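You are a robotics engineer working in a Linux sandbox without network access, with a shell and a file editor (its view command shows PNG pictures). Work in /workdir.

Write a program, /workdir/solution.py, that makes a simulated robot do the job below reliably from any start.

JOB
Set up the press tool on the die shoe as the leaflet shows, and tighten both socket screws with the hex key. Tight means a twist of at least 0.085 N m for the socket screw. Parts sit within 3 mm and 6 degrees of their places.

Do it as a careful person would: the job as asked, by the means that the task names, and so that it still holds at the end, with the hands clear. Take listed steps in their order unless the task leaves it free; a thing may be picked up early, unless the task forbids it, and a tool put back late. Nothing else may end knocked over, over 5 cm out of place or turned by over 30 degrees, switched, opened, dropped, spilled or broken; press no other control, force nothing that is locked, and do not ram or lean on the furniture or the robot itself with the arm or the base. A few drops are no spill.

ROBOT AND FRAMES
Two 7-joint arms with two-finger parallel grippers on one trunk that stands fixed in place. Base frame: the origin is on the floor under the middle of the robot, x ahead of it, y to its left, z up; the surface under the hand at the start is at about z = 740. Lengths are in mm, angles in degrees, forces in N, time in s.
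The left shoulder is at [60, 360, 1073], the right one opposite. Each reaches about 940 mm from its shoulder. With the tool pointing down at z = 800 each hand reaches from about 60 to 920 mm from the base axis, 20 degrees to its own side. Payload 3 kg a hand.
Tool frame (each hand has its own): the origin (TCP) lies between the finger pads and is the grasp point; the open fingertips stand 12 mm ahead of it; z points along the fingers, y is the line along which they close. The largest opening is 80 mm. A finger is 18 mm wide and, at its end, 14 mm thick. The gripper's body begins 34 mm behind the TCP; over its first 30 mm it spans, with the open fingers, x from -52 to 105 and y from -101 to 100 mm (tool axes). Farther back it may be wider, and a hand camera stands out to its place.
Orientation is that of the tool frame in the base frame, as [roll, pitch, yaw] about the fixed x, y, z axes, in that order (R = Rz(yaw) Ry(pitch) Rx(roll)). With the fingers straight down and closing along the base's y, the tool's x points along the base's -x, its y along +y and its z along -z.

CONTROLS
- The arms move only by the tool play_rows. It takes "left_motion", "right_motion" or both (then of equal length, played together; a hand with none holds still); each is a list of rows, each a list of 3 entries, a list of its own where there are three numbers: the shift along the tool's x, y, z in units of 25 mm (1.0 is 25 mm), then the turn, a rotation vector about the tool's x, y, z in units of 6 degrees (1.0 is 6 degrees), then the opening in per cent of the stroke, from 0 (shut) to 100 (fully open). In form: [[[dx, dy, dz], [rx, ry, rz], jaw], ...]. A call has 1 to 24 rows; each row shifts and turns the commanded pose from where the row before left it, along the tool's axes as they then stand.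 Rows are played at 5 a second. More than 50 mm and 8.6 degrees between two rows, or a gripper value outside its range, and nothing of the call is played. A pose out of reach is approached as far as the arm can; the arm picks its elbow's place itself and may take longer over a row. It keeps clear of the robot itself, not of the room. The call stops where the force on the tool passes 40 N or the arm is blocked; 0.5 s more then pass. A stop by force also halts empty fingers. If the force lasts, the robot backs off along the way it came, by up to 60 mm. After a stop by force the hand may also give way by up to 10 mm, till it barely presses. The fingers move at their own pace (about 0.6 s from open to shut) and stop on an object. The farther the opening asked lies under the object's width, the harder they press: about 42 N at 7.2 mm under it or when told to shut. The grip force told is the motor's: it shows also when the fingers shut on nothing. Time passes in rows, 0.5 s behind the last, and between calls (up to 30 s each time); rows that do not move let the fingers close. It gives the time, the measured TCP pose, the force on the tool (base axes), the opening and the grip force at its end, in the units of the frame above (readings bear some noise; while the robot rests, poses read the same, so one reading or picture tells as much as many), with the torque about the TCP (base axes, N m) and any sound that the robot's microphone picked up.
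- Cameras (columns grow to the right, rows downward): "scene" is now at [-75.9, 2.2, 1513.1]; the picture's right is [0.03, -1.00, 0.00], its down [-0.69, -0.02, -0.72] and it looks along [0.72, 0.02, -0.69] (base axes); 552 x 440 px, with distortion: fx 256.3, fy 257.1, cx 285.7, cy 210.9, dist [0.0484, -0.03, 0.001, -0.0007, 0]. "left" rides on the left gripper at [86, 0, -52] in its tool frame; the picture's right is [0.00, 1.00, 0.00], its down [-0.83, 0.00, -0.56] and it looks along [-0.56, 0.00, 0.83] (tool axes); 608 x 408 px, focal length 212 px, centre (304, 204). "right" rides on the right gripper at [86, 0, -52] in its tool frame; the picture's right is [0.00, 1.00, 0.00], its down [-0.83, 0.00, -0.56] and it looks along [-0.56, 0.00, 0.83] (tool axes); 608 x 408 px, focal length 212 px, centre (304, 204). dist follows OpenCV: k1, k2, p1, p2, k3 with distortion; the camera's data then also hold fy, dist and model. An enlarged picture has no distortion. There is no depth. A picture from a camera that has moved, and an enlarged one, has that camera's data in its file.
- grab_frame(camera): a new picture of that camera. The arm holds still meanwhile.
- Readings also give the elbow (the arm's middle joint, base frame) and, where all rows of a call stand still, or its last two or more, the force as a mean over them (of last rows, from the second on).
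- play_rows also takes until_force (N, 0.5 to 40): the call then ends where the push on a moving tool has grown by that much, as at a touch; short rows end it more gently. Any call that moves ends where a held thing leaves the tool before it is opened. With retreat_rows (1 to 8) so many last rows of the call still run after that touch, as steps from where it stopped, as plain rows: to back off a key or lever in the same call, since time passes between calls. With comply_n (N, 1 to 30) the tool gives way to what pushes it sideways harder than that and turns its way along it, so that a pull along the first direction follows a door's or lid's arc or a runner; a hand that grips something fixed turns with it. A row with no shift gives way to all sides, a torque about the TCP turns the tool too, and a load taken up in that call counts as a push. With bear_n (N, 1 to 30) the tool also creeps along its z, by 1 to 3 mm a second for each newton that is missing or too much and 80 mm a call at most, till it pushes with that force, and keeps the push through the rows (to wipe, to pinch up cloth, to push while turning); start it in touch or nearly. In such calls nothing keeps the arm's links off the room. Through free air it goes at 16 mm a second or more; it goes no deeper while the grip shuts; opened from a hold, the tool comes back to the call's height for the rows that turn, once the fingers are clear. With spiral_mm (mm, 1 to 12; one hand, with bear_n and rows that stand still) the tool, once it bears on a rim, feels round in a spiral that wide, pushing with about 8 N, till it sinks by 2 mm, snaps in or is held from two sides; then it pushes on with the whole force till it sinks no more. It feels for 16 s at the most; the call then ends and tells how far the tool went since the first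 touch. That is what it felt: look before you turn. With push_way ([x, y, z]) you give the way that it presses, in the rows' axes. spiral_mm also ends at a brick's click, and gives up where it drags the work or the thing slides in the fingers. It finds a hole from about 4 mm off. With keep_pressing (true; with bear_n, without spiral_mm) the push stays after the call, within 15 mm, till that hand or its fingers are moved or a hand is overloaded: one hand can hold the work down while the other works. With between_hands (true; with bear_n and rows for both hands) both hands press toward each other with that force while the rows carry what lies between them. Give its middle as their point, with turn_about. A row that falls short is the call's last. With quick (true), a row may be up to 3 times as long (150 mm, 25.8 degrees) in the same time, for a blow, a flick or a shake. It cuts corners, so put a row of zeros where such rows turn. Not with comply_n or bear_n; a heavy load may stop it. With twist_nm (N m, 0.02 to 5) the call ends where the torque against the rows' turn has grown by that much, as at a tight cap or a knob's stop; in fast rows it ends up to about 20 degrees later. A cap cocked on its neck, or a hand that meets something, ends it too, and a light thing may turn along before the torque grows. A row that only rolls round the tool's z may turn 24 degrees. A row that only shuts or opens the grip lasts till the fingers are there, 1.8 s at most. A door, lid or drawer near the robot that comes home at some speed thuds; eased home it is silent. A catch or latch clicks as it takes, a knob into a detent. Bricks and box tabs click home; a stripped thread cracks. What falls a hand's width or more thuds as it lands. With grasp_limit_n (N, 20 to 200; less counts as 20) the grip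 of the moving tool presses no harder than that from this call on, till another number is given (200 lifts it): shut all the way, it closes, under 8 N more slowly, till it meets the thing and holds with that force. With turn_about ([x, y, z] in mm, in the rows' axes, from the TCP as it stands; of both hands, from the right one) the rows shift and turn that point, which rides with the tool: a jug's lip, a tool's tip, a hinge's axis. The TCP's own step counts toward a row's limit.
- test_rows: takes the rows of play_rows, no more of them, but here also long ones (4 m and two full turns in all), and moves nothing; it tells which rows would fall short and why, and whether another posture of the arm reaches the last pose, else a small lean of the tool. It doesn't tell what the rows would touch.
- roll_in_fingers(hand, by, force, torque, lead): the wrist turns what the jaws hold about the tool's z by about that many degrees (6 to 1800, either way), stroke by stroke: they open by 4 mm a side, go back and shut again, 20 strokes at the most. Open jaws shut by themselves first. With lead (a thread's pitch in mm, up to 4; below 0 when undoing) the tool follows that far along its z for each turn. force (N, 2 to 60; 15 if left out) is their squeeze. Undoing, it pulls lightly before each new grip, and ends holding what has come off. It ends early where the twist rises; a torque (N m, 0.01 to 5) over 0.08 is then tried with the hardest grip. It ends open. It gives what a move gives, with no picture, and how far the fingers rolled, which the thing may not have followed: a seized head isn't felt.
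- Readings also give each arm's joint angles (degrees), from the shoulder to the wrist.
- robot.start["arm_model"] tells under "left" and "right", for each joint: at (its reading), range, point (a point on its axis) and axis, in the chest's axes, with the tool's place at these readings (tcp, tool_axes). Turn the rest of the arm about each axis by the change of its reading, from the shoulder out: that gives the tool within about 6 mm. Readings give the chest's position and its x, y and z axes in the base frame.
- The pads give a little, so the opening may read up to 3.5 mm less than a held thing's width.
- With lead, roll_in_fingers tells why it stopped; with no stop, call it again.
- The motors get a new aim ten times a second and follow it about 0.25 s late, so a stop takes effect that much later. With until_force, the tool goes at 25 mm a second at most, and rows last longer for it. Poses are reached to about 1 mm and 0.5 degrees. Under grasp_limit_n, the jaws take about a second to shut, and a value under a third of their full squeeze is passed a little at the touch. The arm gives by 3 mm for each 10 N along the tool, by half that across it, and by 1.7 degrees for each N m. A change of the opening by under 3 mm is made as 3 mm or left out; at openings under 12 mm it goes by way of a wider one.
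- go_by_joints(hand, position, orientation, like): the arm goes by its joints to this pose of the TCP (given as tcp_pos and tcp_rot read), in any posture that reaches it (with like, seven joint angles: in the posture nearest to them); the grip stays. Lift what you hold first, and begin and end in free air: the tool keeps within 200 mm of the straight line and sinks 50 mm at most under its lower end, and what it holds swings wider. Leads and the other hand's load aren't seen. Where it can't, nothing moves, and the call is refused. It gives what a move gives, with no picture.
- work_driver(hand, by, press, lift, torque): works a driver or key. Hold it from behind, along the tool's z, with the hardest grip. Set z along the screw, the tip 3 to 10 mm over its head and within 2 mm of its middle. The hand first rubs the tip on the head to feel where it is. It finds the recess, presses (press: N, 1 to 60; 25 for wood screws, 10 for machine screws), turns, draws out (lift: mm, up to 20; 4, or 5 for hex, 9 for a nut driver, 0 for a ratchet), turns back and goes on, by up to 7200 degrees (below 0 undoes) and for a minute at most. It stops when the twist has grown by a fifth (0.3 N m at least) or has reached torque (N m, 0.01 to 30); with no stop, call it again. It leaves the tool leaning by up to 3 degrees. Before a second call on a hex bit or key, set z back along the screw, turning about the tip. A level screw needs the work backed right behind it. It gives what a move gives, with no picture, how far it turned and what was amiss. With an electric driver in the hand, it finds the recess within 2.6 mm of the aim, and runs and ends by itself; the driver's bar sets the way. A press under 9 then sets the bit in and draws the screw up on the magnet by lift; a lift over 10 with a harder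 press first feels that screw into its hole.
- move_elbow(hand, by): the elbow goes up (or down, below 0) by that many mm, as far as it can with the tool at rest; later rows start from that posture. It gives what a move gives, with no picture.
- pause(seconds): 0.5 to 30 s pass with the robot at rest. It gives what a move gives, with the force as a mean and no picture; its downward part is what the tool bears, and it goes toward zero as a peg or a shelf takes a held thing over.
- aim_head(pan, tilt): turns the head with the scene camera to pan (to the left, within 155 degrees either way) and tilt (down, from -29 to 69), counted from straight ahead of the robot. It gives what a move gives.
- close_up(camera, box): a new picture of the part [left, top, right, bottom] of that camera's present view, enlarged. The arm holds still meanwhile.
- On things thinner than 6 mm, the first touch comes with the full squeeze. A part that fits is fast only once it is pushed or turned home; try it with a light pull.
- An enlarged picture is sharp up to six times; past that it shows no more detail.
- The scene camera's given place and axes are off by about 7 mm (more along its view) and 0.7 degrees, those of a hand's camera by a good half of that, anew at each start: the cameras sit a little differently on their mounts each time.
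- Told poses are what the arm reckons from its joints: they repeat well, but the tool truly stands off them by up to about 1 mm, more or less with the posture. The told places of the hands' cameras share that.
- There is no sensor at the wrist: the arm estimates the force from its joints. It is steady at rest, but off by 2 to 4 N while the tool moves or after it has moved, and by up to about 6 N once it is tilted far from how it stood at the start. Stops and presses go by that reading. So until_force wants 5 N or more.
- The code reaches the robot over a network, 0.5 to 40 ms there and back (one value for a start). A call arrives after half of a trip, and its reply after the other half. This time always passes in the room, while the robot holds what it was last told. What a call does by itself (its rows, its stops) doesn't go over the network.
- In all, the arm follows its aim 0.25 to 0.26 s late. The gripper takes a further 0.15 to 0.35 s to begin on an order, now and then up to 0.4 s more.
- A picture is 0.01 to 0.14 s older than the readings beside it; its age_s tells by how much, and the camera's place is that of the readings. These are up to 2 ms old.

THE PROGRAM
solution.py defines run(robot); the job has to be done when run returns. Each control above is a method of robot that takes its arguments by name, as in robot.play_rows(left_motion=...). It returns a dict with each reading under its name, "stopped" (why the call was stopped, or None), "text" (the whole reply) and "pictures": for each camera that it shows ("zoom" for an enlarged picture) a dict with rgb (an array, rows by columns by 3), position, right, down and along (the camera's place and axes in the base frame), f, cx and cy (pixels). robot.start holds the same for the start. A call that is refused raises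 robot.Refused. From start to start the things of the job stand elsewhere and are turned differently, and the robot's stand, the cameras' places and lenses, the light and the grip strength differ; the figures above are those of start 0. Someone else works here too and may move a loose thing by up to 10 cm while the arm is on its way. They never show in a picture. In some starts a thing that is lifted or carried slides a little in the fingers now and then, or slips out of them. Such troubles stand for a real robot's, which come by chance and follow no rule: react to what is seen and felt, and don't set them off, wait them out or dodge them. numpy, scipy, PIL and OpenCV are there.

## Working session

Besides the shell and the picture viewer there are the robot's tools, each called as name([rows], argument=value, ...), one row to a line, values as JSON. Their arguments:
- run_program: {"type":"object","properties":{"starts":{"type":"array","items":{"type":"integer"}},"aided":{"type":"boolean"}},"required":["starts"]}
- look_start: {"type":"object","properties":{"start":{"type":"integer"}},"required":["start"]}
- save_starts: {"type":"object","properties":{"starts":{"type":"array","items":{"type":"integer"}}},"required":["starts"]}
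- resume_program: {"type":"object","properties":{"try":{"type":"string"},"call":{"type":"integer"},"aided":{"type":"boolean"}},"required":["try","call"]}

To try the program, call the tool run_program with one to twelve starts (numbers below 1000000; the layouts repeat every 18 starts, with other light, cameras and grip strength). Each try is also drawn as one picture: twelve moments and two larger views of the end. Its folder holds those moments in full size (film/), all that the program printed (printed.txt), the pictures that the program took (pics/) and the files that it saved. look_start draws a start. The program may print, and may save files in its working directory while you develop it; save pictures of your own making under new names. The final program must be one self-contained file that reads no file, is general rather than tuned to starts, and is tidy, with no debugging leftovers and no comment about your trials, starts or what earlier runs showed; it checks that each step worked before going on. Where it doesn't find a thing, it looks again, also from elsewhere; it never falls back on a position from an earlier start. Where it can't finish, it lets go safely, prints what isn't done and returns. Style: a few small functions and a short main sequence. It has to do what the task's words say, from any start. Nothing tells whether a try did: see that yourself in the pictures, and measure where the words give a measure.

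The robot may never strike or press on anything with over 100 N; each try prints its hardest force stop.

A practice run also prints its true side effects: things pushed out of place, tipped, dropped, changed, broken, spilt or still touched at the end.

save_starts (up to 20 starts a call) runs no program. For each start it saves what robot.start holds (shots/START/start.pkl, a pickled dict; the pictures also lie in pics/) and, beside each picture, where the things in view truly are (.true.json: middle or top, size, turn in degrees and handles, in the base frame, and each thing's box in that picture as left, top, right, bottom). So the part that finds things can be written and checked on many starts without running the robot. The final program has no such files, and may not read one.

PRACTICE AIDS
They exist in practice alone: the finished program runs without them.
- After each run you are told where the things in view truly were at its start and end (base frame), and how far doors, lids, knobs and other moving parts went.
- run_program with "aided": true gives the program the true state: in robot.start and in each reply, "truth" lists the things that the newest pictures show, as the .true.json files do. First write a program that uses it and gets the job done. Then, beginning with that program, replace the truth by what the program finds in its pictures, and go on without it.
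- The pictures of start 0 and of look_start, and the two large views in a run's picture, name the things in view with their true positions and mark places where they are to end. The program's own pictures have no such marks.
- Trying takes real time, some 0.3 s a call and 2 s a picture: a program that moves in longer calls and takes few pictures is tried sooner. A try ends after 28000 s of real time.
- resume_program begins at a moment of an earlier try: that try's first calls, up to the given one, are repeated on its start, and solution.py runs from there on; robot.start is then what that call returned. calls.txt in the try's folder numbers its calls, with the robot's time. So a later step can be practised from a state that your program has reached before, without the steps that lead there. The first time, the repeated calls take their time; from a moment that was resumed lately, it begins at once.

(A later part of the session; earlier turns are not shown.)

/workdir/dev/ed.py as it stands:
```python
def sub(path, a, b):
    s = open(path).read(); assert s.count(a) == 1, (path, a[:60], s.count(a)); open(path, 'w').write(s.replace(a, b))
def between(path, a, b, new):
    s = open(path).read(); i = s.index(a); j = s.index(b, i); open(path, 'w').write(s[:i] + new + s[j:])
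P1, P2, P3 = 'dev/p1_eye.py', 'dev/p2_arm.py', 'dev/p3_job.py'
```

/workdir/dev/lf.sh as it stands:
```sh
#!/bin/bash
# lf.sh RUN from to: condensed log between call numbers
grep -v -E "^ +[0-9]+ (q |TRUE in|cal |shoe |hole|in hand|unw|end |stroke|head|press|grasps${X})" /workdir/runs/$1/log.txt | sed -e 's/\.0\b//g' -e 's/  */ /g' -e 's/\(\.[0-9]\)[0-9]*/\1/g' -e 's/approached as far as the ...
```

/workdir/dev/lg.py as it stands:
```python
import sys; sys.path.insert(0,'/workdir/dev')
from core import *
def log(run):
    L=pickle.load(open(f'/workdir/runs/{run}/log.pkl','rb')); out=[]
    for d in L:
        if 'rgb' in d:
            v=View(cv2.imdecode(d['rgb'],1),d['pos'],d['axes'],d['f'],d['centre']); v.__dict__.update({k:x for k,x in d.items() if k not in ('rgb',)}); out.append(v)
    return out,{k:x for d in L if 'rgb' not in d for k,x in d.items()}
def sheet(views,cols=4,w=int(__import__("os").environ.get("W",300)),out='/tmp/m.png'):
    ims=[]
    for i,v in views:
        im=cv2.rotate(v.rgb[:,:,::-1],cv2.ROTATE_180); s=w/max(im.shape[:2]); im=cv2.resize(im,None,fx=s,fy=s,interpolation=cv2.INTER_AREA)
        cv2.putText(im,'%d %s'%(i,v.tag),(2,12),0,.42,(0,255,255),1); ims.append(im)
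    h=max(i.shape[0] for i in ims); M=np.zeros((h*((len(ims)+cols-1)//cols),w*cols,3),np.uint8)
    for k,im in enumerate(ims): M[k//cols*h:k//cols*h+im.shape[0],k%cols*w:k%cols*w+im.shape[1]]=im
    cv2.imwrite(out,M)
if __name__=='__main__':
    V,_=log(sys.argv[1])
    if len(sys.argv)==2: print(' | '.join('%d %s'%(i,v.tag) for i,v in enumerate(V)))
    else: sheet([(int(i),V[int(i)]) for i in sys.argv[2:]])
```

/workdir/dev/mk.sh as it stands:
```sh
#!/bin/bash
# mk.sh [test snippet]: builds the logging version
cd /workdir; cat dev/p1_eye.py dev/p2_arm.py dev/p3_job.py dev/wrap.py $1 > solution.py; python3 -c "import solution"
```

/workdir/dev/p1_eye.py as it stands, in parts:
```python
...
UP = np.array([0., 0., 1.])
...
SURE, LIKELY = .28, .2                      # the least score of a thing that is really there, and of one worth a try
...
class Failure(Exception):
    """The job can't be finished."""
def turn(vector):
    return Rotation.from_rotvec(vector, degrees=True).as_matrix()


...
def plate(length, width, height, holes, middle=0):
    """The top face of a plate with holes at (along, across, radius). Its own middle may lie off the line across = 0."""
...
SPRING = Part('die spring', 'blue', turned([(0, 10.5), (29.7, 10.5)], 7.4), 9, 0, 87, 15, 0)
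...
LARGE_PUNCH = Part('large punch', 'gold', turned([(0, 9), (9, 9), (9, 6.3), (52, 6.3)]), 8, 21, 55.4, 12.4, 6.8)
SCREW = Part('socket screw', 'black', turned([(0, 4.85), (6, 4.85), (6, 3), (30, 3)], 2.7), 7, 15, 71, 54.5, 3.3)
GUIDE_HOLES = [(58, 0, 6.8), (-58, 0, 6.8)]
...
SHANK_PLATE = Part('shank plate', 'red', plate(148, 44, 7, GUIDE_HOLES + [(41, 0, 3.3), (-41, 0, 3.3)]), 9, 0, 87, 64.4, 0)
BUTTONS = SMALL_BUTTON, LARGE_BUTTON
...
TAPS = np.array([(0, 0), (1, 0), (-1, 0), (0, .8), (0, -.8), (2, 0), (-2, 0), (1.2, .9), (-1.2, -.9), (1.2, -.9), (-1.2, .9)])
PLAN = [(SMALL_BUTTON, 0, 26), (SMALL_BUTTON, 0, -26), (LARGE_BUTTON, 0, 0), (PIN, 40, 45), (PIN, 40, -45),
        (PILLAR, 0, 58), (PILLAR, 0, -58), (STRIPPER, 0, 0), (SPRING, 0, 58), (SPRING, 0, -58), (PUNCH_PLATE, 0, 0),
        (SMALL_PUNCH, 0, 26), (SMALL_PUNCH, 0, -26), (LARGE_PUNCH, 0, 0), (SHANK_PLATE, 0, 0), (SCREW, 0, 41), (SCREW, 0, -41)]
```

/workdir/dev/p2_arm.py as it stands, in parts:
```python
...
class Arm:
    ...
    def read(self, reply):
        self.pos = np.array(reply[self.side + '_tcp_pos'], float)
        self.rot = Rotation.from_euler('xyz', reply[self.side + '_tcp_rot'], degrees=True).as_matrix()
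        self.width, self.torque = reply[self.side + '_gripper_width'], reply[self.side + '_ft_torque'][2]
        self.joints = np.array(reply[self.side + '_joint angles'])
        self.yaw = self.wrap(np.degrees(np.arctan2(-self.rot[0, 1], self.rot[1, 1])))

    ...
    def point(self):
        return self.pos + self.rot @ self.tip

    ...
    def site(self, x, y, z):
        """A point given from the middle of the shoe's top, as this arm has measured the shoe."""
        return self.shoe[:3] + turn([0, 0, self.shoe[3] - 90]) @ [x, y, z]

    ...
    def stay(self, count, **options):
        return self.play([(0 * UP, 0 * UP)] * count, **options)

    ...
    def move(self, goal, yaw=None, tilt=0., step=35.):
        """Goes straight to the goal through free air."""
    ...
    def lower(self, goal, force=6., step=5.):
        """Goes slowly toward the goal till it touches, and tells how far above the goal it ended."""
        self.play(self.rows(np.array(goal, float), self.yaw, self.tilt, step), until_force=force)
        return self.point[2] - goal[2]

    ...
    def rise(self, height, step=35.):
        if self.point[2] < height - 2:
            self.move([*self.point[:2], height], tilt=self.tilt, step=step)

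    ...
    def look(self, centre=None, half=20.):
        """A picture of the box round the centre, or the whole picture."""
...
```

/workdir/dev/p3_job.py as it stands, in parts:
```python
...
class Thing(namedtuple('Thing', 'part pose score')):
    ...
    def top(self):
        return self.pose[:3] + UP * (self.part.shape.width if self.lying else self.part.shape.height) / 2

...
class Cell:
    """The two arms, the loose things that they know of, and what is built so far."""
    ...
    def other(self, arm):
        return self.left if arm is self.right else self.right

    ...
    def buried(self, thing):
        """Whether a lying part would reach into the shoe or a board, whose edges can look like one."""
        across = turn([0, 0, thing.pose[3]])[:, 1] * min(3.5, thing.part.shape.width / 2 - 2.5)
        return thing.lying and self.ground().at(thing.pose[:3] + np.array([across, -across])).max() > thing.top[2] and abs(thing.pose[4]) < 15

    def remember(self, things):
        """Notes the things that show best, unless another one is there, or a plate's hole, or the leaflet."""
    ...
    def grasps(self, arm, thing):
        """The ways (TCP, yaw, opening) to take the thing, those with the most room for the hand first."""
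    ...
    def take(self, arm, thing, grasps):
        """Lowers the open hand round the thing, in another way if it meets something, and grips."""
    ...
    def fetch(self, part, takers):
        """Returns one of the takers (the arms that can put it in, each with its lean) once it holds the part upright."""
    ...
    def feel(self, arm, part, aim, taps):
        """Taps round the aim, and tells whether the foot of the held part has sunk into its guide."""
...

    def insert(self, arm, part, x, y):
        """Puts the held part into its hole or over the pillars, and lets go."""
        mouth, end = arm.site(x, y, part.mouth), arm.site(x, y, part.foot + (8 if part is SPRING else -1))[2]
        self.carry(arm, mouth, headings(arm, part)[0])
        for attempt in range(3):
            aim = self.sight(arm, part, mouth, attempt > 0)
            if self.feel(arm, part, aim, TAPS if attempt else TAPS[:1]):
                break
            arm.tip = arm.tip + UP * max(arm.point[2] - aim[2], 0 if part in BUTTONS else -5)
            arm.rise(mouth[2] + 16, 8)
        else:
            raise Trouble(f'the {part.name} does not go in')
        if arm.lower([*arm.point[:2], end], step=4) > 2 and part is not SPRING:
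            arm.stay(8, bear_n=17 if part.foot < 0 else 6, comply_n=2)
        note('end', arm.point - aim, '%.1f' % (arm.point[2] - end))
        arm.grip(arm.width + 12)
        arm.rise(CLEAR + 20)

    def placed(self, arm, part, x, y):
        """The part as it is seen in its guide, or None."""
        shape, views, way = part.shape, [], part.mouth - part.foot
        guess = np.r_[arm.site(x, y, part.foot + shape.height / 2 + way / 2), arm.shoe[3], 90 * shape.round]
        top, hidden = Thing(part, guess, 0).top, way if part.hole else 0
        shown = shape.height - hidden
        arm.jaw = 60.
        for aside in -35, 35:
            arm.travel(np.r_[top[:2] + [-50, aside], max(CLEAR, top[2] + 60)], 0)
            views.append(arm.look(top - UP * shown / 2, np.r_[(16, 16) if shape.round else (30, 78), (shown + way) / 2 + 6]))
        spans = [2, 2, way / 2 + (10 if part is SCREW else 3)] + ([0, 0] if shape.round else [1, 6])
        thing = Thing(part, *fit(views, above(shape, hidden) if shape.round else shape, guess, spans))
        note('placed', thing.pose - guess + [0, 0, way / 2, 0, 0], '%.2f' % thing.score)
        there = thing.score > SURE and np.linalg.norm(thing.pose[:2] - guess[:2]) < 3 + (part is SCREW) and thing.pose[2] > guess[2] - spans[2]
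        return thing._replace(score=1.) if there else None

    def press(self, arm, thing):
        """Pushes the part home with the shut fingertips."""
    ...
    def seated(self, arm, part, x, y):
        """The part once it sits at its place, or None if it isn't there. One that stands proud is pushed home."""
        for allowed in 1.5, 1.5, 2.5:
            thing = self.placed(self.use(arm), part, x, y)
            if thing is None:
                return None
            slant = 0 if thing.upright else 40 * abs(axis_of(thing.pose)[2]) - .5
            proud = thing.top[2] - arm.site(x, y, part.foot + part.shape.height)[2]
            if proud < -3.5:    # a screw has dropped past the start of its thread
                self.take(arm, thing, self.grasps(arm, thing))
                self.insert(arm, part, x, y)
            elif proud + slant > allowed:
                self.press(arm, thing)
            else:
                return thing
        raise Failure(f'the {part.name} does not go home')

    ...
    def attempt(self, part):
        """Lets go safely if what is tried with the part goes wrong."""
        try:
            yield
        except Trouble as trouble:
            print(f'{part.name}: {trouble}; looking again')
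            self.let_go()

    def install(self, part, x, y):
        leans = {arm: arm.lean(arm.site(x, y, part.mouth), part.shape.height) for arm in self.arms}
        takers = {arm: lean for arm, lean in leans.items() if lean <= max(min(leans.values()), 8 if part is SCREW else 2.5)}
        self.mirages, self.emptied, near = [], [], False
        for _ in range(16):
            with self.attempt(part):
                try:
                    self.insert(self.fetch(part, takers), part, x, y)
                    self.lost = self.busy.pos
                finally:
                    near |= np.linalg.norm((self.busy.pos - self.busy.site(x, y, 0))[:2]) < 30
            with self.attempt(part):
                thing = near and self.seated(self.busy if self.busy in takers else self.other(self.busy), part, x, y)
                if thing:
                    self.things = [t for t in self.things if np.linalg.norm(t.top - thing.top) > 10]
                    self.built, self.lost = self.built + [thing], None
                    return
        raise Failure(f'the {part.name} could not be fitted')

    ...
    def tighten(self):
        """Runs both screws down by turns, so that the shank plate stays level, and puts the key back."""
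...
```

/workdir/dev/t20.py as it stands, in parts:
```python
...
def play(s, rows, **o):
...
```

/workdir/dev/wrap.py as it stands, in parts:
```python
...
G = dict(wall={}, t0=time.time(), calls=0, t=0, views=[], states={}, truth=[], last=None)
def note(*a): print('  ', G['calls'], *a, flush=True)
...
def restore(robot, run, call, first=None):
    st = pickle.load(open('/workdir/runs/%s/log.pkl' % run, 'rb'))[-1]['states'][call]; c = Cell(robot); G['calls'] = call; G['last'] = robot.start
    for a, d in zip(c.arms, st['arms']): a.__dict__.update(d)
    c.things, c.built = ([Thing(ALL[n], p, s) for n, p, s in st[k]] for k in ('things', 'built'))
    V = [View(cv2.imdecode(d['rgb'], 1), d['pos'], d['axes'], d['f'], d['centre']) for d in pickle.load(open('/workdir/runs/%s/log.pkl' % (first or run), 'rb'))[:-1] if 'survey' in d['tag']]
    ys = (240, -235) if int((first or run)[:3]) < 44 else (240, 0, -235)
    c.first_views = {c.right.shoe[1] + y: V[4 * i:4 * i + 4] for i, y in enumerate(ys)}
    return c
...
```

```bash
cd /workdir
python3 - <<'EOF'
exec(open('dev/ed.py').read())
sub(P1, "7, 15, 71, 54.5, 3.3)", "7, 15, 71, 53, 3.3)")
sub(P3, '''    def insert(self, arm, part, x, y):
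''', '''    def find_thread(self, arm, aim):
        """Puts a screw through the shank plate and rubs it round on the punch plate. Tells whether it has sunk into the thread."""
        arm.lower(aim + [-7, 0, 3], 8, 3)
        arm.stay(6, bear_n=4)
        note('ref', arm.point - aim)
        arm.tip = arm.tip + UP * (arm.point[2] - aim[2])
        arm.rise(aim[2] + 9, 5)
        if not self.feel(arm, SCREW, aim, TAPS):
            return False
        arm.lower([*arm.point[:2], aim[2] - 20], 5, 3)
        corners = [0 * UP] + [turn([0, 0, angle])[:, 0] for angle in range(0, 361, 60)] + [0 * UP] * 3
        for radius in 0, 1.5, 2.5, 1, 2, 3:
            arm.play([(radius * shift, 0 * UP) for shift in np.diff(corners, axis=0)], bear_n=4)
            note('rub', radius, arm.point - aim)
            if arm.point[2] < aim[2] - 17.5:
                arm.stay(3, bear_n=3, comply_n=2)
                return True
        arm.rise(aim[2] + 4, 4)
        return False

    def insert(self, arm, part, x, y):
''')
sub(P3, '''            if self.feel(arm, part, aim, TAPS if attempt else TAPS[:1]):
                break
            arm.tip = arm.tip + UP * max(arm.point[2] - aim[2], 0 if part in BUTTONS else -5)
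''', '''            if self.find_thread(arm, aim) if part is SCREW else self.feel(arm, part, aim, TAPS if attempt else TAPS[:1]):
                break
            arm.tip = arm.tip + UP * max(arm.point[2] - aim[2], 0 if part in BUTTONS else -5)
''')
sub(P3, '''        if arm.lower([*arm.point[:2], end], step=4) > 2 and part is not SPRING:
''', '''        if part is not SCREW and arm.lower([*arm.point[:2], end], step=4) > 2 and part is not SPRING:
''')
sub(P3, '''        spans = [2, 2, way / 2 + (10 if part is SCREW else 3)] + ([0, 0] if shape.round else [1, 6])
''', '''        spans = [6, 6, way / 2 + 10, 0, 0] if part is SCREW else [2, 2, way / 2 + 3] + ([0, 0] if shape.round else [1, 6])
''')
sub(P3, '''        there = thing.score > SURE and np.linalg.norm(thing.pose[:2] - guess[:2]) < 3 + (part is SCREW) and thing.pose[2] > guess[2] - spans[2]
        return thing._replace(score=1.) if there else None
''', '''        near = np.linalg.norm(thing.pose[:2] - guess[:2]) < 1.5 * spans[0] and thing.pose[2] > guess[2] - spans[2]
        return thing._replace(score=1.) if near and thing.score > (LIKELY if part is SCREW else SURE) else None
''')
between(P3, "            proud = thing.top[2] - arm.site(x, y, part.foot", "            else:\n                return thing\n        raise Failure(f'the {part.name} does not go home')", '''            off = thing.top - arm.site(x, y, part.foot + part.shape.height)
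            if part is SCREW and np.linalg.norm(off) > 2.6:    # it leans beside its thread, or has dropped past the start of it
                self.take(arm, thing, self.grasps(arm, thing))
                arm.move(arm.point - off * [1, 1, 0], step=2)
                self.insert(arm, part, x, y)
            elif part is not SCREW and off[2] + slant > allowed:
                self.press(arm, thing)
''')
between(P3, "        for _ in range(16):\n", "        raise Failure(f'the {part.name} could not be fitted')", '''        for _ in range(17):
            with self.attempt(part):
                thing = near and self.seated(self.busy if self.busy in takers else self.other(self.busy), part, x, y)
                if thing:
                    self.things = [t for t in self.things if np.linalg.norm(t.top - thing.top) > 10]
                    self.built, self.lost = self.built + [thing], None
                    return
                try:
                    self.insert(self.fetch(part, takers), part, x, y)
                    self.lost = self.busy.pos
                finally:
                    near |= np.linalg.norm((self.busy.pos - self.busy.site(x, y, 0))[:2]) < 30
''')
EOF
cat > dev/t23.py <<'EOF'
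# ==== screws from a resume, first insertion sabotaged on request
def tr(arm, tag):
    arm.look(arm.point + 10 * UP, 60.)
    note(tag, [(t['centre'], t['tilt']) for t in G['truth'] if t['name'] == 'socket screw' and t['centre'][2] > 800])
SAB = [0]
_ft = Cell.find_thread
def ft(c, arm, aim):
    if SAB[0]:
        SAB[0] -= 1; c.feel(arm, SCREW, aim, TAPS); off = np.array([1.8, 1.2, 0]) * (-1) ** len(c.built)
        arm.lower(aim + off - 12 * UP); arm.lower(aim + off - 20 * UP, 5, 3); note('SABOTAGE', arm.point - aim); return True
    return _ft(c, arm, aim)
Cell.find_thread = ft
def job(robot):
    run, call = ('048_start107', 610) if abs(robot.start['t'] - 1020.8) < 1 else ('048_start110', 532)
    c = restore(robot, run, call)
    for step in PLAN[15:]:
        SAB[0] = int(call == 532)
        c.install(*step); tr(c.busy, 'final')
    if call == 610:
        c.tighten(); print('FINAL', c.seated(c.right, SHANK_PLATE, 0, 0))
EOF
dev/mk.sh dev/t23.py
```

```text
(no output)
```

resume_program(try="048_start110", call=532, aided=true)

```text
start 110: the program ran to its end; ended at 939 s after 56 calls; force stops 0; side effects: none; picture: runs/051_start110/film.png
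truly, at the start (base frame, mm): large die button middle [597.0, -157.0, 778.0], turned -66.0 degrees; large punch middle [661.0, -258.0, 771.0], turned -90.0 degrees; small die button middle [702.0, -276.0, 778.0], turned -172.0 degrees; small punch middle [661.0, -148.0, 771.0], turned -90.0 degrees; small die button middle [589.0, -236.0, 778.0], turned 174.0 degrees; small punch middle [661.0, -203.0, 771.0], turned -90.0 degrees; guide pillar middle [817.0, -203.0, 800.0], turned -90.0 degrees; gauge pin middle [583.0, -313.0, 764.0], turned -90.0 degrees; die spring middle [697.0, -157.0, 781.0], turned -97.0 degrees; guide pillar middle [817.0, -258.0, 800.0], turned -90.0 degrees; gauge pin middle [661.0, -313.0, 764.0], turned -90.0 degrees; die spring middle [702.0, -229.0, 781.0], turned 21.0 degrees; stripper plate middle [703.0, 260.0, 764.0], turned -90.0 degrees; punch plate middle [618.0, 260.0, 767.0], turned -90.0 degrees; shank plate middle [788.0, 260.0, 778.0], turned -90.0 degrees; socket screw middle [739.0, -258.0, 766.0], turned -90.0 degrees
truly, at the end (base frame, mm): large punch middle [737.0, 21.0, 806.0], turned -90.0 degrees; guide pillar middle [738.0, -38.0, 800.0], turned -90.0 degrees; die spring middle [738.0, -37.0, 798.0], turned -120.0 degrees; guide pillar middle [738.0, 78.0, 800.0], turned -91.0 degrees; die spring middle [738.0, 79.0, 798.0], turned 22.0 degrees; stripper plate middle [738.0, 21.0, 781.0], turned -90.0 degrees; punch plate middle [738.0, 20.0, 818.0], turned -90.0 degrees; shank plate middle [738.0, 20.0, 848.0], turned -89.0 degrees; socket screw middle [738.0, -21.0, 836.0], turned -89.0 degrees; socket screw middle [738.0, 61.0, 836.0], turned -149.0 degrees; spindle bush middle [588.0, 530.0, 756.0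], turned -90.0 degrees; wing nut middle [643.0, 495.0, 762.0], turned -90.0 degrees; press tool leaflet middle [989.0, -17.0, 873.0], turned -91.0 degrees; latch bar middle [596.0, 680.0, 764.0], turned -90.0 degrees; three-pin cam middle [778.0, 496.0, 762.0], turned -90.0 degrees; t-handle hex key middle [817.0, -313.0, 796.0], turned 0.0 degrees
END 588 938.3 {'play_rows': 92, 'close_up': 6} 100
```

resume_program(try="048_start107", call=610, aided=true)

```text
start 107: the program ran to its end; ended at 1785 s after 383 calls; force stops 1, the hardest at 40 N; side effects: none; picture: runs/052_start107/film.png
truly, at the start (base frame, mm): large die button middle [605.0, -158.0, 778.0], turned -90.0 degrees; large punch middle [661.0, -208.0, 771.0], turned -90.0 degrees; small die button middle [699.0, -193.0, 778.0], turned 134.0 degrees; small punch middle [661.0, -98.0, 771.0], turned -90.0 degrees; small die button middle [763.0, -179.0, 778.0], turned -3.0 degrees; small punch middle [661.0, -153.0, 771.0], turned -90.0 degrees; guide pillar middle [817.0, -153.0, 800.0], turned -90.0 degrees; gauge pin middle [583.0, -263.0, 764.0], turned -90.0 degrees; die spring middle [792.0, -93.0, 781.0], turned 9.0 degrees; guide pillar middle [817.0, -208.0, 800.0], turned -90.0 degrees; gauge pin middle [661.0, -263.0, 764.0], turned -90.0 degrees; die spring middle [616.0, -111.0, 781.0], turned -175.0 degrees; stripper plate middle [703.0, 310.0, 764.0], turned -90.0 degrees; punch plate middle [618.0, 310.0, 767.0], turned -90.0 degrees; shank plate middle [788.0, 310.0, 778.0], turned -90.0 degrees; socket screw middle [739.0, -208.0, 766.0], turned -90.0 degrees
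truly, at the end (base frame, mm): large die button middle [738.0, 70.0, 766.0], turned -90.0 degrees; large punch middle [738.0, 71.0, 806.0], turned -91.0 degrees; small die button middle [738.0, 44.0, 766.0], turned -165.0 degrees; small punch middle [738.0, 45.0, 806.0], turned -91.0 degrees; small die button middle [738.0, 96.0, 766.0], turned -79.0 degrees; small punch middle [739.0, 97.0, 806.0], turned -92.0 degrees; guide pillar middle [737.0, 13.0, 800.0], turned -85.0 degrees; gauge pin middle [778.0, 25.0, 773.0], turned -1.0 degrees; die spring middle [738.0, 13.0, 798.0], turned 38.0 degrees; guide pillar middle [739.0, 128.0, 800.0], turned -80.0 degrees; gauge pin middle [778.0, 115.0, 773.0], turned -84.0 degrees; die spring middle [739.0, 129.0, 798.0], turned 178.0 degrees; stripper plate middle [738.0, 71.0, 780.0], turned -91.0 degrees; punch plate middle [739.0, 71.0, 818.0], turned -91.0 degrees; shank plate middle [738.0, 71.0, 848.0], turned -92.0 degrees; socket screw middle [738.0, 30.0, 830.0], turned -145.0 degrees
FINAL Thing(part=Part(name='shank plate', tints='red', shape=Shape(length=148, width=44, height=7, round=False, grain=3.0, edges=array([[-69.  , -22.  ,   3.5 , ...,   0.  ,   0.  ,   0.  ],
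END 993 1784.5 {'play_rows': 2449, 'close_up': 29} 3264
```

```bash
cd /workdir; grep -v "TRUE in\| q \|carry\|grasps" runs/051_start110/log.txt | cut -c1-150; echo; grep -v "TRUE in\| q \|carry\|grasps\| tip \| head " runs/052_start107/log.txt | cut -c1-150
```

```text
== 532 t 0 ('socket screw', 0, 41)
   540 inspect [ 738.58 -312.76  764.49    0.     90.  ] [('gauge pin', [737.5, -311.6, 761.4, 0.0, 90.0], 0.29), ('socket screw', [737.3, -311.9, 765
   540 grasp right [ 737.27 -311.92  785.11] 145 23.7
   542 short -0.5
   550 in hand [ 0.   -0.15 34.48] [-0.   -0.   34.48] [ 0. 90.] 0.50
   550 hole [ 1.02 -0.22  0.05] 0.55
   553 tap [0. 0.] [-0.07  0.63 -8.73]
   555 SABOTAGE [ -1.33  -1.61 -17.13]
   555 end [ -1.33  -1.61 -17.13] 1.9
   561 placed [-0.86  0.31  0.27  0.    0.  ] 0.40
   562 final [([738.0, 61.0, 836.0], 0)]
== 562 t 901.6 ('socket screw', 0, -41)
   567 inspect [ 738.11 -257.51  764.52    0.     90.  ] [('gauge pin', [737.5, -256.6, 761.5, 0.0, 90.0], 0.27), ('socket screw', [737.6, -256.9, 765
   567 grasp right [ 737.61 -256.88  785.26] 90 23.7
   569 short 0.5
   576 in hand [ 0.   -0.54 35.54] [-0.   -0.   35.54] [ 0. 90.] 0.35
   576 hole [-0.84 -0.19 -0.06] 0.43
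   579 tap [0. 0.] [ 0.14  0.48 -8.68]
   581 SABOTAGE [  2.09   1.32 -16.88]
   581 end [  2.09   1.32 -16.88] 2.1
   587 placed [-0.83  0.56 -0.61  0.    0.  ] 0.39
   588 final [([738.0, -21.0, 836.0], 0), ([738.0, 61.0, 836.0], 0)]
END 588 938.3 {'play_rows': 92, 'close_up': 6} 100

== 610 t 0 ('socket screw', 0, 41)
   618 inspect [ 739.42 -262.23  764.88    0.     90.  ] [('gauge pin', [739.4, -261.5, 763.2, 0.0, 90.0], 0.28), ('socket screw', [738.7, -262.2, 765
   618 grasp right [ 738.74 -262.16  785.29] 145 23.7
   620 short -0.5
   628 in hand [ 0.   -0.22 34.71] [-0.   -0.   34.71] [ 0. 90.] 0.45
   628 hole [-0.43  0.7  -0.39] 0.58
   630 ref [-6.39  0.79 -0.43]
   635 tap [0. 0.] [ 0.1  -0.33 -8.96]
   637 rub 0 [  0.2   -0.13 -17.66]
   638 end [  0.19  -0.13 -17.66] 1.0
   644 placed [ 0.11  0.34 -0.69  0.    0.  ] 0.46
   645 final []
== 645 t 1073.9 ('socket screw', 0, -41)
   651 inspect [ 739.17 -207.21  764.95    0.     90.  ] [('gauge pin', [739.1, -206.5, 760.9, 0.0, 90.0], 0.28), ('socket screw', [738.9, -207.3, 765
   651 grasp right [ 738.95 -207.28  785.06] 90 23.7
   653 short 0.1
   660 in hand [ 0.    0.44 35.14] [-0.    0.   35.14] [ 0. 90.] 0.48
   660 hole [ 0.33  0.15 -0.13] 0.39
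   662 ref [-7.42  0.01 -0.84]
   666 tap [0. 0.] [-0.18 -0.19 -8.5 ]
   668 rub 0 [ -0.39  -0.39 -18.2 ]
   669 end [ -0.39  -0.39 -18.2 ] 0.8
   675 placed [-0.66 -0.04 -1.07  0.    0.  ] 0.41
   676 final [([738.0, 29.0, 836.0], 0)]
== 676 t 1118.5 ()
   682 inspect [ 817.65 -261.87  839.01  180.77   -1.02] [('hex key', [817.0, -262.6, 838.2, 180.5, -2.3], 0.64)]
   682 grasp right [ 817.01 -262.65  841.22] 360.5415084589704 30
   684 short -0.4
   694 stroke 77.3>77.8 [-0.22 -0.3 ] False 246 0.06 16.1
   702 stroke 77.3>77.2 [-0.44 -0.49] False 246 0.03 16.1
   710 stroke 77.2>76.5 [-0.74 -0.15] False 246 -0.09 16.1
   720 stroke 77.7>78.6 [-0.48 -0.18] False 246 -0.11 16.1
   728 stroke 77.7>77.8 [-0.51  0.1 ] False 246 -0.04 16.1
   739 stroke 77.7>78.3 [ 0.03 -0.42] False 245 0.03 16.1
   747 stroke 77.7>81.4 [ 0.83 -0.09] False 246 0.07 16.1
   755 stroke 77.7>76.7 [-1.28 -0.31] False 246 0.04 16.1
   765 stroke 76.7>76.3 [ 0.28 -0.58] False 246 0.05 16.1
   773 stroke 76.3>79.7 [-1.19  0.98] True 37 -0.03 16.1
   781 stroke 76.3>76.2 [ 0.19 -1.23] False 246 0.22 16.1
   789 stroke 76.2>75.9 [ 0.3  -1.03] False 246 0.13 16.1
   797 stroke 75.9>75.3 [-0.02 -1.21] False 246 -0.05 16.1
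   805 stroke 75.3>74.9 [ 0.1 -1.1] False 246 0.12 16.1
   817 stroke 76.5>76.1 [-0.09 -1.23] False 245 0.06 16.1
   827 stroke 76.1>75.4 [ 0.15 -1.18] False 245 0.02 16.1
   835 stroke 75.4>74.8 [-1.2 -0.7] False 246 0.07 16.1
   845 stroke 74.8>74.1 [-0.19 -0.88] False 245 0.13 16.1
   855 stroke 74.1>78.7 [2.24 1.27] False 246 0.06 16.1
   863 stroke 74.1>73.4 [-1.37 -0.59] False 246 0.01 16.1
   875 stroke 74.9>81.4 [0.19 0.51] False 245 0.05 16.1
   883 stroke 74.9>77.8 [-0.5  -0.53] False 246 -0.01 16.1
   891 stroke 74.9>81.0 [1.53 0.56] False 246 0.14 16.1
   901 stroke 74.9>74.2 [4.79 4.52] False 246 -0.03 16.1
   911 stroke 74.2>72.8 [-0.25  0.54] False 245 0.14 16.1
   919 stroke 72.8>72.7 [-0.62 -0.36] True 231 0.06 16.1
   929 stroke 73.4>72.8 [-1.07 -0.32] False 246 0.05 16.1
   937 stroke 72.8>73.0 [-0.71 -1.01] True 211 0.06 16.1
   947 stroke 72.7>73.1 [ 0.61 -1.  ] True 52 0.1 16.1
   958 stroke 72.8>74.4 [-0.61 -0.38] True 45 0.04 16.1
   964 holder [-1.11 -0.53  0.  ] 0.7500321524483817
   967 tap [0. 0.] [-0.05  0.18 -4.24]
   970 tap [1. 0.] [-1.54  0.01 -4.34]
   973 tap [-1.  0.] [ 1.25 -0.82 -4.24]
   976 tap [0.  0.8] [ 0.06  1.31 -4.24]
   979 tap [ 0.  -0.8] [ 0.45 -0.43 -4.44]
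   982 tap [2. 0.] [-1.63  0.36 -4.34]
   985 tap [-2.  0.] [ 2.57  0.46 -8.54]
   986 key back [  1.56  -0.41 -22.73]
   993 placed [ 0.3   0.94 -0.63 -2.06  0.11] 0.35
FINAL Thing(part=Part(name='shank plate', tints='red', shape=Shape(length=148, width=44, height=7, round=False, grain=3.0, edges=array([[-69.  , -22. 
       [-62.73, -22.  ,   3.5 , ...,   0.  ,   0.  ,   0.  ],
       [-56.45, -22.  ,   3.5 , ...,   0.  ,   0.  ,   0.  ],
       ...,
       [-39.44,  -2.91,   3.5 , ...,   0.47,   0.  ,   0.  ],
       [-38.45,  -2.09,   3.5 , ...,   0.77,   0.  ,   0.  ],
       [-37.84,  -0.95,   3.5 , ...,   0.96,   0.  ,   0.  ]], shape=(166, 7), dtype=float32), slope=0), hold=9, sunk=0, mouth=87, foot=64.4, hole=0),
END 993 1784.5 {'play_rows': 2449, 'close_up': 29} 3264
```

```bash
cd /workdir; python3 - <<'EOF'
import sys; sys.path.insert(0,'dev')
import lg
V,ex=lg.log('052_start107')
for v in V[-8:]: print(v.tag,[(t['centre'],t['tilt']) for t in v.truth if t['name'] in('socket screw','t-handle hex key','shank plate')])
EOF
grep " tip \| head " runs/052_start107/log.txt | awk '$1>840 && $1<960' | cut -c1-80; grep -n "^==\|looking again" runs/048_start108/log.txt | cut -c1-110
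```

```text
916 find_tip [([738.0, 71.0, 848.0], 0), ([738.0, 30.0, 831.0], 0)]
926 find_tip [([738.0, 71.0, 848.0], 1), ([737.0, 30.0, 831.0], 0)]
934 find_tip [([738.0, 71.0, 848.0], 0), ([737.0, 30.0, 830.0], 0)]
944 find_tip [([738.0, 71.0, 848.0], 0), ([738.0, 30.0, 830.0], 0)]
953 find_tip [([738.0, 71.0, 848.0], 0), ([738.0, 30.0, 830.0], 0)]
964 find_tip [([738.0, 71.0, 848.0], 0), ([738.0, 30.0, 830.0], 0)]
991 placed [([738.0, 71.0, 848.0], 0), ([738.0, 30.0, 830.0], 0)]
993 placed [([738.0, 71.0, 848.0], 0), ([738.0, 30.0, 830.0], 0)]
   850 tip [ 2.89  0.97 94.34] 0.56
   850 head [-0.37 -0.23] 0.58
   860 tip [ 0.53 -0.07 95.27] 0.61
   860 head [0.52 0.25] 0.65
   870 tip [ 3.98  0.13 91.2 ] 0.57
   870 head [ 0.24 -0.21] 0.58
   880 tip [ 7.92  0.99 91.86] 0.44
   880 head [0.21 0.09] 0.57
   888 tip [ 9.99  1.64 90.85] 0.50
   888 head [0.13 0.04] 0.56
   896 tip [ 9.99  2.01 91.06] 0.51
   896 head [-0.06  0.13] 0.58
   906 tip [-2.97  0.4  94.79] 0.59
   906 head [-0.95 -1.04] 0.59
   916 tip [ 0.65 -0.16 94.15] 0.59
   916 head [ 0.01 -0.04] 0.61
   926 tip [ 0.48 -0.16 94.55] 0.55
   926 head [-0.93 -0.7 ] 0.58
   934 tip [ 0.5  -0.12 93.83] 0.62
   934 head [0.06 0.14] 0.63
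   944 tip [ 0.95  0.05 93.76] 0.59
   944 head [1.35 0.1 ] 0.62
   953 tip [ 1.36 -0.11 92.37] 0.57
   953 head [ 0.8  -0.32] 0.64
11:== 57 t 132.8 ('small die button', 0, 26)
32:== 97 t 202.6 ('small die button', 0, -26)
41:small die button: it slipped out of the fingers; looking again
66:== 158 t 323.4 ('large die button', 0, 0)
89:== 199 t 391.2 ('gauge pin', 40, 45)
114:== 251 t 468.5 ('gauge pin', 40, -45)
128:== 281 t 509.8 ('guide pillar', 0, 58)
144:== 308 t 548.5 ('guide pillar', 0, -58)
154:guide pillar: it slipped out of the fingers; looking again
164:guide pillar: the fingers did not get the guide pillar; looking again
175:guide pillar: the fingers did not get the guide pillar; looking again
222:guide pillar: the fingers did not get the guide pillar; looking again
232:guide pillar: the fingers did not get the guide pillar; looking again
281:guide pillar: the fingers did not get the guide pillar; looking again
291:guide pillar: the fingers did not get the guide pillar; looking again
361:== 814 t 2233.3 ('stripper plate', 0, 0)
373:== 838 t 2272.4 ('die spring', 0, 58)
388:== 864 t 2311.9 ('die spring', 0, -58)
402:== 887 t 2345.9 ('punch plate', 0, 0)
415:== 912 t 2384.1 ('small punch', 0, 26)
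435:== 946 t 2436.1 ('small punch', 0, -26)
449:== 973 t 2473.5 ('large punch', 0, 0)
491:large punch: the large punch does not go in; looking again
521:== 1122 t 2689.9 ('shank plate', 0, 0)
535:== 1145 t 2720.1 ('socket screw', 0, 41)
544:socket screw: it slipped out of the fingers; looking again
577:== 1218 t 2853.6 ('socket screw', 0, -41)
594:== 1244 t 2891.3 ()
```

View /workdir/runs/052_start107/film.png

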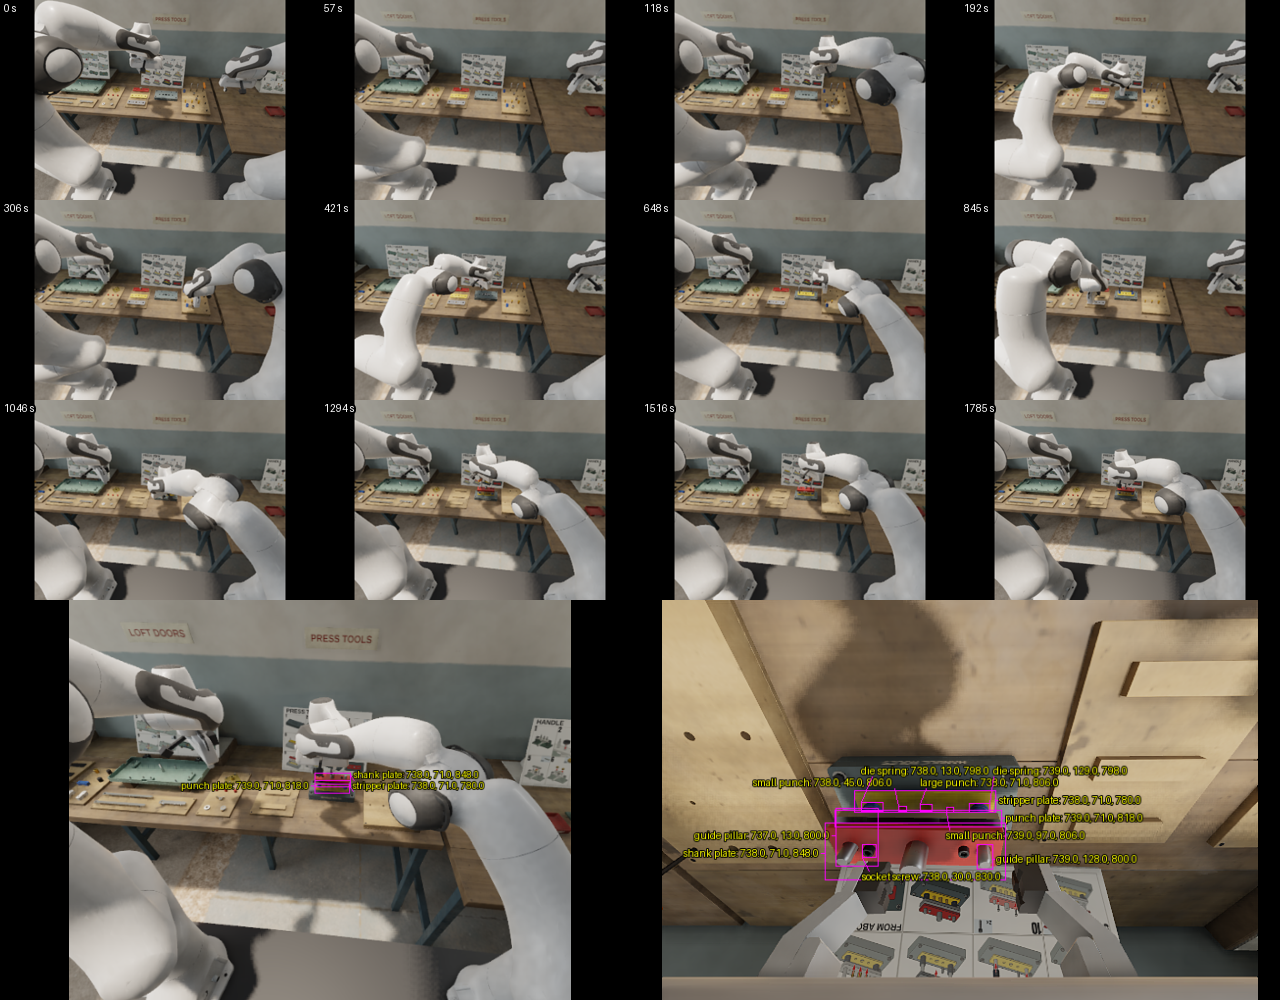

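```bash
cd /workdir; W=150 X="|carry|placed|tap" dev/lf.sh 048_start108 308 814 | grep -v "short" | head -150
```

```text
== 308 t 548.5 ('guide pillar', 0, -58)
 314 inspect [ 767.0 -207.1 800.4 0. 90. ] [('guide pillar', [767.1, -207.4, 800.3, 0, 90], 0.6)]
 314 grasp right [ 767.0 -207.4 849.3 ] 90 26
 319 STOP stopped in row 3 (right hand): the held thing left the tool; the commanded pose is now the measured one 
guide pillar: it slipped out of the fingers; looking again
 330 survey [ 667.6 -185.5 791. ] [([767, -207, 800, 0, 90], 0.5), ([767, -207, 816, 222, -90], 0.4), ([760, -198, 806, 0, 90], 0.2)] 14
 330 TRUTH {(767, -208, 800, -90, 0), (688, 128, 800, -90, 0)}
 335 inspect [ 767.0 -207.3 816.1 222.3 -89.6 ] [('guide pillar', [766.7, -207.8, 811.4, 222.4, -89.9], 0.2)]
 335 grasp right [ 766.7 -207.7 867.3] 402.3 26.0
guide pillar: the fingers did not get the guide pillar; looking again
 351 survey [ 667.6 -207.5 791. ] [([767, -207, 800, 0, 90], 0.5), ([767, -207, 817, 308, -90], 0.4)] 13
 351 TRUTH {(767, -208, 800, -90, 0), (688, 128, 800, -90, 0)}
 358 inspect [ 767.2 -207.0 817.4 308.1 -89.8] [('guide pillar', [766.7, -207.7, 812.2, 492.5, 90.1], 0.2)]
 358 grasp right [ 766.7 -207.7 868.1] 492.5 26
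guide pillar: the fingers did not get the guide pillar; looking again
 376 survey [ 667.6 -208.5 791. ] [] 11
 376 TRUTH {(767, -208, 800, -90, 0), (688, 128, 800, -90, 0)}
 385 survey [ 650.7 -164.9 791. ] [([698, -27, 746, 181, 1], 0.3), ([751, -204, 806, 0, 90], 0.2)] 13
 385 TRUTH {(767, -208, 800, -90, 0), (688, 128, 800, -90, 0)}
 389 inspect [697.5 -27.2 745.6 180.6 0.7] [('guide pillar', [687.8, -23.6, 774, 180.4, 0], 0.1)]
 393 inspect [ 751.3 -204.1 806.1 0. 90. ] [('guide pillar', [755.6, -202.9, 802.2, 0, 90], 0.2)]
 402 survey [649.6 70.0 791. ] [([683, 47, 807, 278, -47], 0.2)] 12
 402 TRUTH {(767, -208, 800, -90, 0), (688, 128, 800, -90, 0)}
 407 inspect [682.6 46.7 806.6 278.4 -47.3] [('guide pillar', [677.9, 51.6, 803.9, 286.4, -41], 0.1)]
 416 survey [648.5 310.0 791. ] [] 11
 416 TRUTH {(767, -208, 800, -90, 0), (688, 128, 800, -90, 0)}
 429 survey [508.2 -60.6 791. ] [([334, 12, 799, 0, 90], 0.2)] 12
 429 TRUTH {(767, -208, 800, -90, 0), (688, 128, 800, -90, 0)}
 435 inspect [333.9 12.2 799.3 0. 90. ] [('guide pillar', [332.4, 9.3, 800.9, 0, 90], 0.2)]
 444 survey [507.0 199.3 791. ] [([589, 291, 762, 89, 1], 0.2)] 12
 444 TRUTH {(767, -208, 800, -90, 0), (688, 128, 800, -90, 0)}
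 449 inspect [588.5 291.2 761.6 89.2 0.8] [('guide pillar', [586.8, 289.3, 758, 89.4, 0], 0.1)]
 461 survey [ 509.4 -320.6 791. ] [] 11
 461 TRUTH {(767, -208, 800, -90, 0), (688, 128, 800, -90, 0)}
 470 survey [607.3 129.8 791. ] [([695, 139, 826, 0, 90], 0.2)] 14
 470 TRUTH {(767, -208, 800, -90, 0), (688, 128, 800, -90, 0)}
 476 inspect [694.8 138.6 826.1 0. 90. ] [('guide pillar', [690.6, 132.5, 822.8, 0, 90], 0.2)]
 486 survey [ 608.5 -130.1 791. ] [([768, -207, 800, 0, 90], 0.5), ([767, -207, 815, 151, -91], 0.3), ([760, -198, 804, 0, 90], 0.2)] 16
 486 TRUTH {(767, -208, 800, -90, 0), (688, 128, 800, -90, 0)}
 491 inspect [ 767.4 -207.2 815.3 150.7 -90.6] [('guide pillar', [766.9, -207.8, 809.8, 159.4, -90], 0.2)]
 491 grasp right [ 766.9 -207.8 865.8] 159.3 26
guide pillar: the fingers did not get the guide pillar; looking again
 507 survey [ 667.6 -207.7 791. ] [([767, -207, 800, 0, 90], 0.6), ([767, -207, 816, 157, 90], 0.4)] 15
 507 TRUTH {(767, -208, 800, -90, 0), (688, 128, 800, -90, 0)}
 511 inspect [ 767.1 -207.3 815.8 156.9 89.9] [('guide pillar', [766.8, -207.4, 814.5, 337.6, -90.1], 0.3)]
 511 grasp right [ 766.8 -207.3 867.6] 337.5 26
guide pillar: the fingers did not get the guide pillar; looking again
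 528 survey [ 667.6 -207.9 791. ] [] 13
 528 TRUTH {(767, -208, 800, -90, 0), (688, 128, 800, -90, 0)}
 537 survey [ 650.7 -164.9 791. ] [([697, -28, 747, 180, 0], 0.3)] 14
 537 TRUTH {(767, -208, 800, -90, 0), (688, 128, 800, -90, 0)}
 541 inspect [697.3 -28.0 747.4 180.4 0.2] [('guide pillar', [689.7, -31.8, 745.1, 180.2, -0.7], 0.2)]
 550 survey [649.6 70.0 791. ] [] 13
 550 TRUTH {(767, -208, 800, -90, 0), (688, 128, 800, -90, 0)}
 560 survey [648.5 310.0 791. ] [] 11
 560 TRUTH {(767, -208, 800, -90, 0), (688, 128, 800, -90, 0)}
 570 survey [508.2 -60.6 791. ] [([646, -14, 745, 268, 3], 0.3), ([358, -6, 748, 346, 0], 0.2)] 13
 570 TRUTH {(767, -208, 800, -90, 0), (688, 128, 800, -90, 0)}
 575 inspect [646.3 -13.7 745.3 268.1 3.0] [('guide pillar', [641.7, -9.1, 746, 450.6, -0.5], 0.2)]
 579 inspect [358.3 -6.1 748.1 346.1 0.1] [('guide pillar', [351.1, -11.7, 746, 695, 0], 0.0)]
 589 survey [507.0 199.3 791. ] [] 11
 589 TRUTH {(767, -208, 800, -90, 0), (688, 128, 800, -90, 0)}
 601 survey [ 509.4 -320.6 791. ] [] 11
 601 TRUTH {(767, -208, 800, -90, 0), (688, 128, 800, -90, 0)}
 610 survey [607.3 129.8 791. ] [] 13
 610 TRUTH {(767, -208, 800, -90, 0), (688, 128, 800, -90, 0)}
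 619 survey [ 608.5 -130.1 791. ] [([768, -207, 800, 0, 90], 0.5), ([768, -207, 817, 143, -91], 0.4), ([760, -198, 804, 0, 90], 0.2), ([747, -13, 771,
 619 TRUTH {(767, -208, 800, -90, 0), (688, 128, 800, -90, 0)}
 624 inspect [ 767.5 -206.9 817.0 143.2 -90.9] [('guide pillar', [767, -207.5, 812.8, 316.6, 90], 0.3)]
 624 grasp right [ 767.0 -207.5 867.8 ] 316.6 26
guide pillar: the fingers did not get the guide pillar; looking again
 641 survey [ 667.6 -207.2 791. ] [([747, -13, 771, 270, 0], 0.2), ([767, -207, 800, 0, 90], 0.6), ([767, -207, 817, 8, -90], 0.4)] 16
 641 TRUTH {(767, -208, 800, -90, 0), (688, 128, 800, -90, 0)}
 647 inspect [ 767.2 -207.1 817.0 8.0 -90.3] [('guide pillar', [766.7, -207.6, 809.3, 190.7, 90.1], 0.2)]
 647 grasp right [ 766.7 -207.5 865.2] 370.7 26.0
guide pillar: the fingers did not get the guide pillar; looking again
 664 survey [ 667.6 -208.2 791. ] [([747, -13, 771, 270, 0], 0.2)] 14
 664 TRUTH {(767, -208, 800, -90, 0), (688, 128, 800, -90, 0)}
 669 inspect [747.4 -13.4 770.9 270.4 0.3] [('guide pillar', [745.8, -13.9, 746, 630.2, 0], 0.1)]
 678 survey [ 650.7 -164.9 791. ] [([696, -26, 744, 358, 4], 0.3), ([751, -204, 806, 0, 90], 0.2)] 15
 678 TRUTH {(767, -208, 800, -90, 0), (688, 128, 800, -90, 0)}
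 683 inspect [696.4 -26.0 743.6 358.4 3.8] [('guide pillar', [697.4, -21.1, 747.3, 540.2, 0.1], 0.1)]
 688 inspect [ 751.2 -204.3 806.3 0. 90. ] [('guide pillar', [755.5, -202.8, 807.7, 0, 90], 0.2)]
 697 survey [649.6 70.0 791. ] [] 13
 697 TRUTH {(767, -208, 800, -90, 0), (688, 128, 800, -90, 0)}
 706 survey [648.5 310.0 791. ] [] 11
 706 TRUTH {(767, -208, 800, -90, 0), (688, 128, 800, -90, 0)}
 716 survey [508.2 -60.6 791. ] [] 11
 716 TRUTH {(767, -208, 800, -90, 0), (688, 128, 800, -90, 0)}
 727 survey [507.0 199.3 791. ] [([648, 164, 740, 93, 3], 0.3)] 12
 727 TRUTH {(767, -208, 800, -90, 0), (688, 128, 800, -90, 0)}
 732 inspect [647.7 164.3 739.5 93.2 2.8] [('guide pillar', [649.9, 158.5, 774, 448.9, 0], 0.0)]
 743 survey [ 509.4 -320.6 791. ] [] 11
 743 TRUTH {(767, -208, 800, -90, 0), (688, 128, 800, -90, 0)}
 756 survey [607.3 129.8 791. ] [] 13
 756 TRUTH {(767, -208, 800, -90, 0), (688, 128, 800, -90, 0)}
 765 survey [ 608.5 -130.1 791. ] [([767, -207, 800, 0, 90], 0.5), ([767, -207, 818, 168, -90], 0.4), ([759, -197, 804, 0, 90], 0.2)] 16
 765 TRUTH {(767, -208, 800, -90, 0), (688, 128, 800, -90, 0)}
 769 inspect [ 767.4 -207.0 818.1 167.5 -89.5] [('guide pillar', [767, -207.7, 815.3, 346.9, 89.9], 0.3)]
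 769 grasp right [ 766.9 -207.7 864.2] 346.8 26
 778 set down [546.9 69.7 804.0]
 788 survey [546.9 69.7 791. ] [([767, -207, 800, 0, 90], 0.5), ([759, -197, 804, 0, 90], 0.2), ([545, 68, 795, 0, 90], 0.5)] 16
 788 TRUTH {(545, 69, 795, -77, 0), (688, 128, 800, -90, 0)}
 793 inspect [544.6 68.4 795.2 0. 90. ] [('guide pillar', [544.1, 68.3, 796.9, 0, 90], 0.4)]
 793 grasp left [544.0 68.3 845.9] 270 26
== 814 t 2233.3 ('stripper plate', 0, 0)
```

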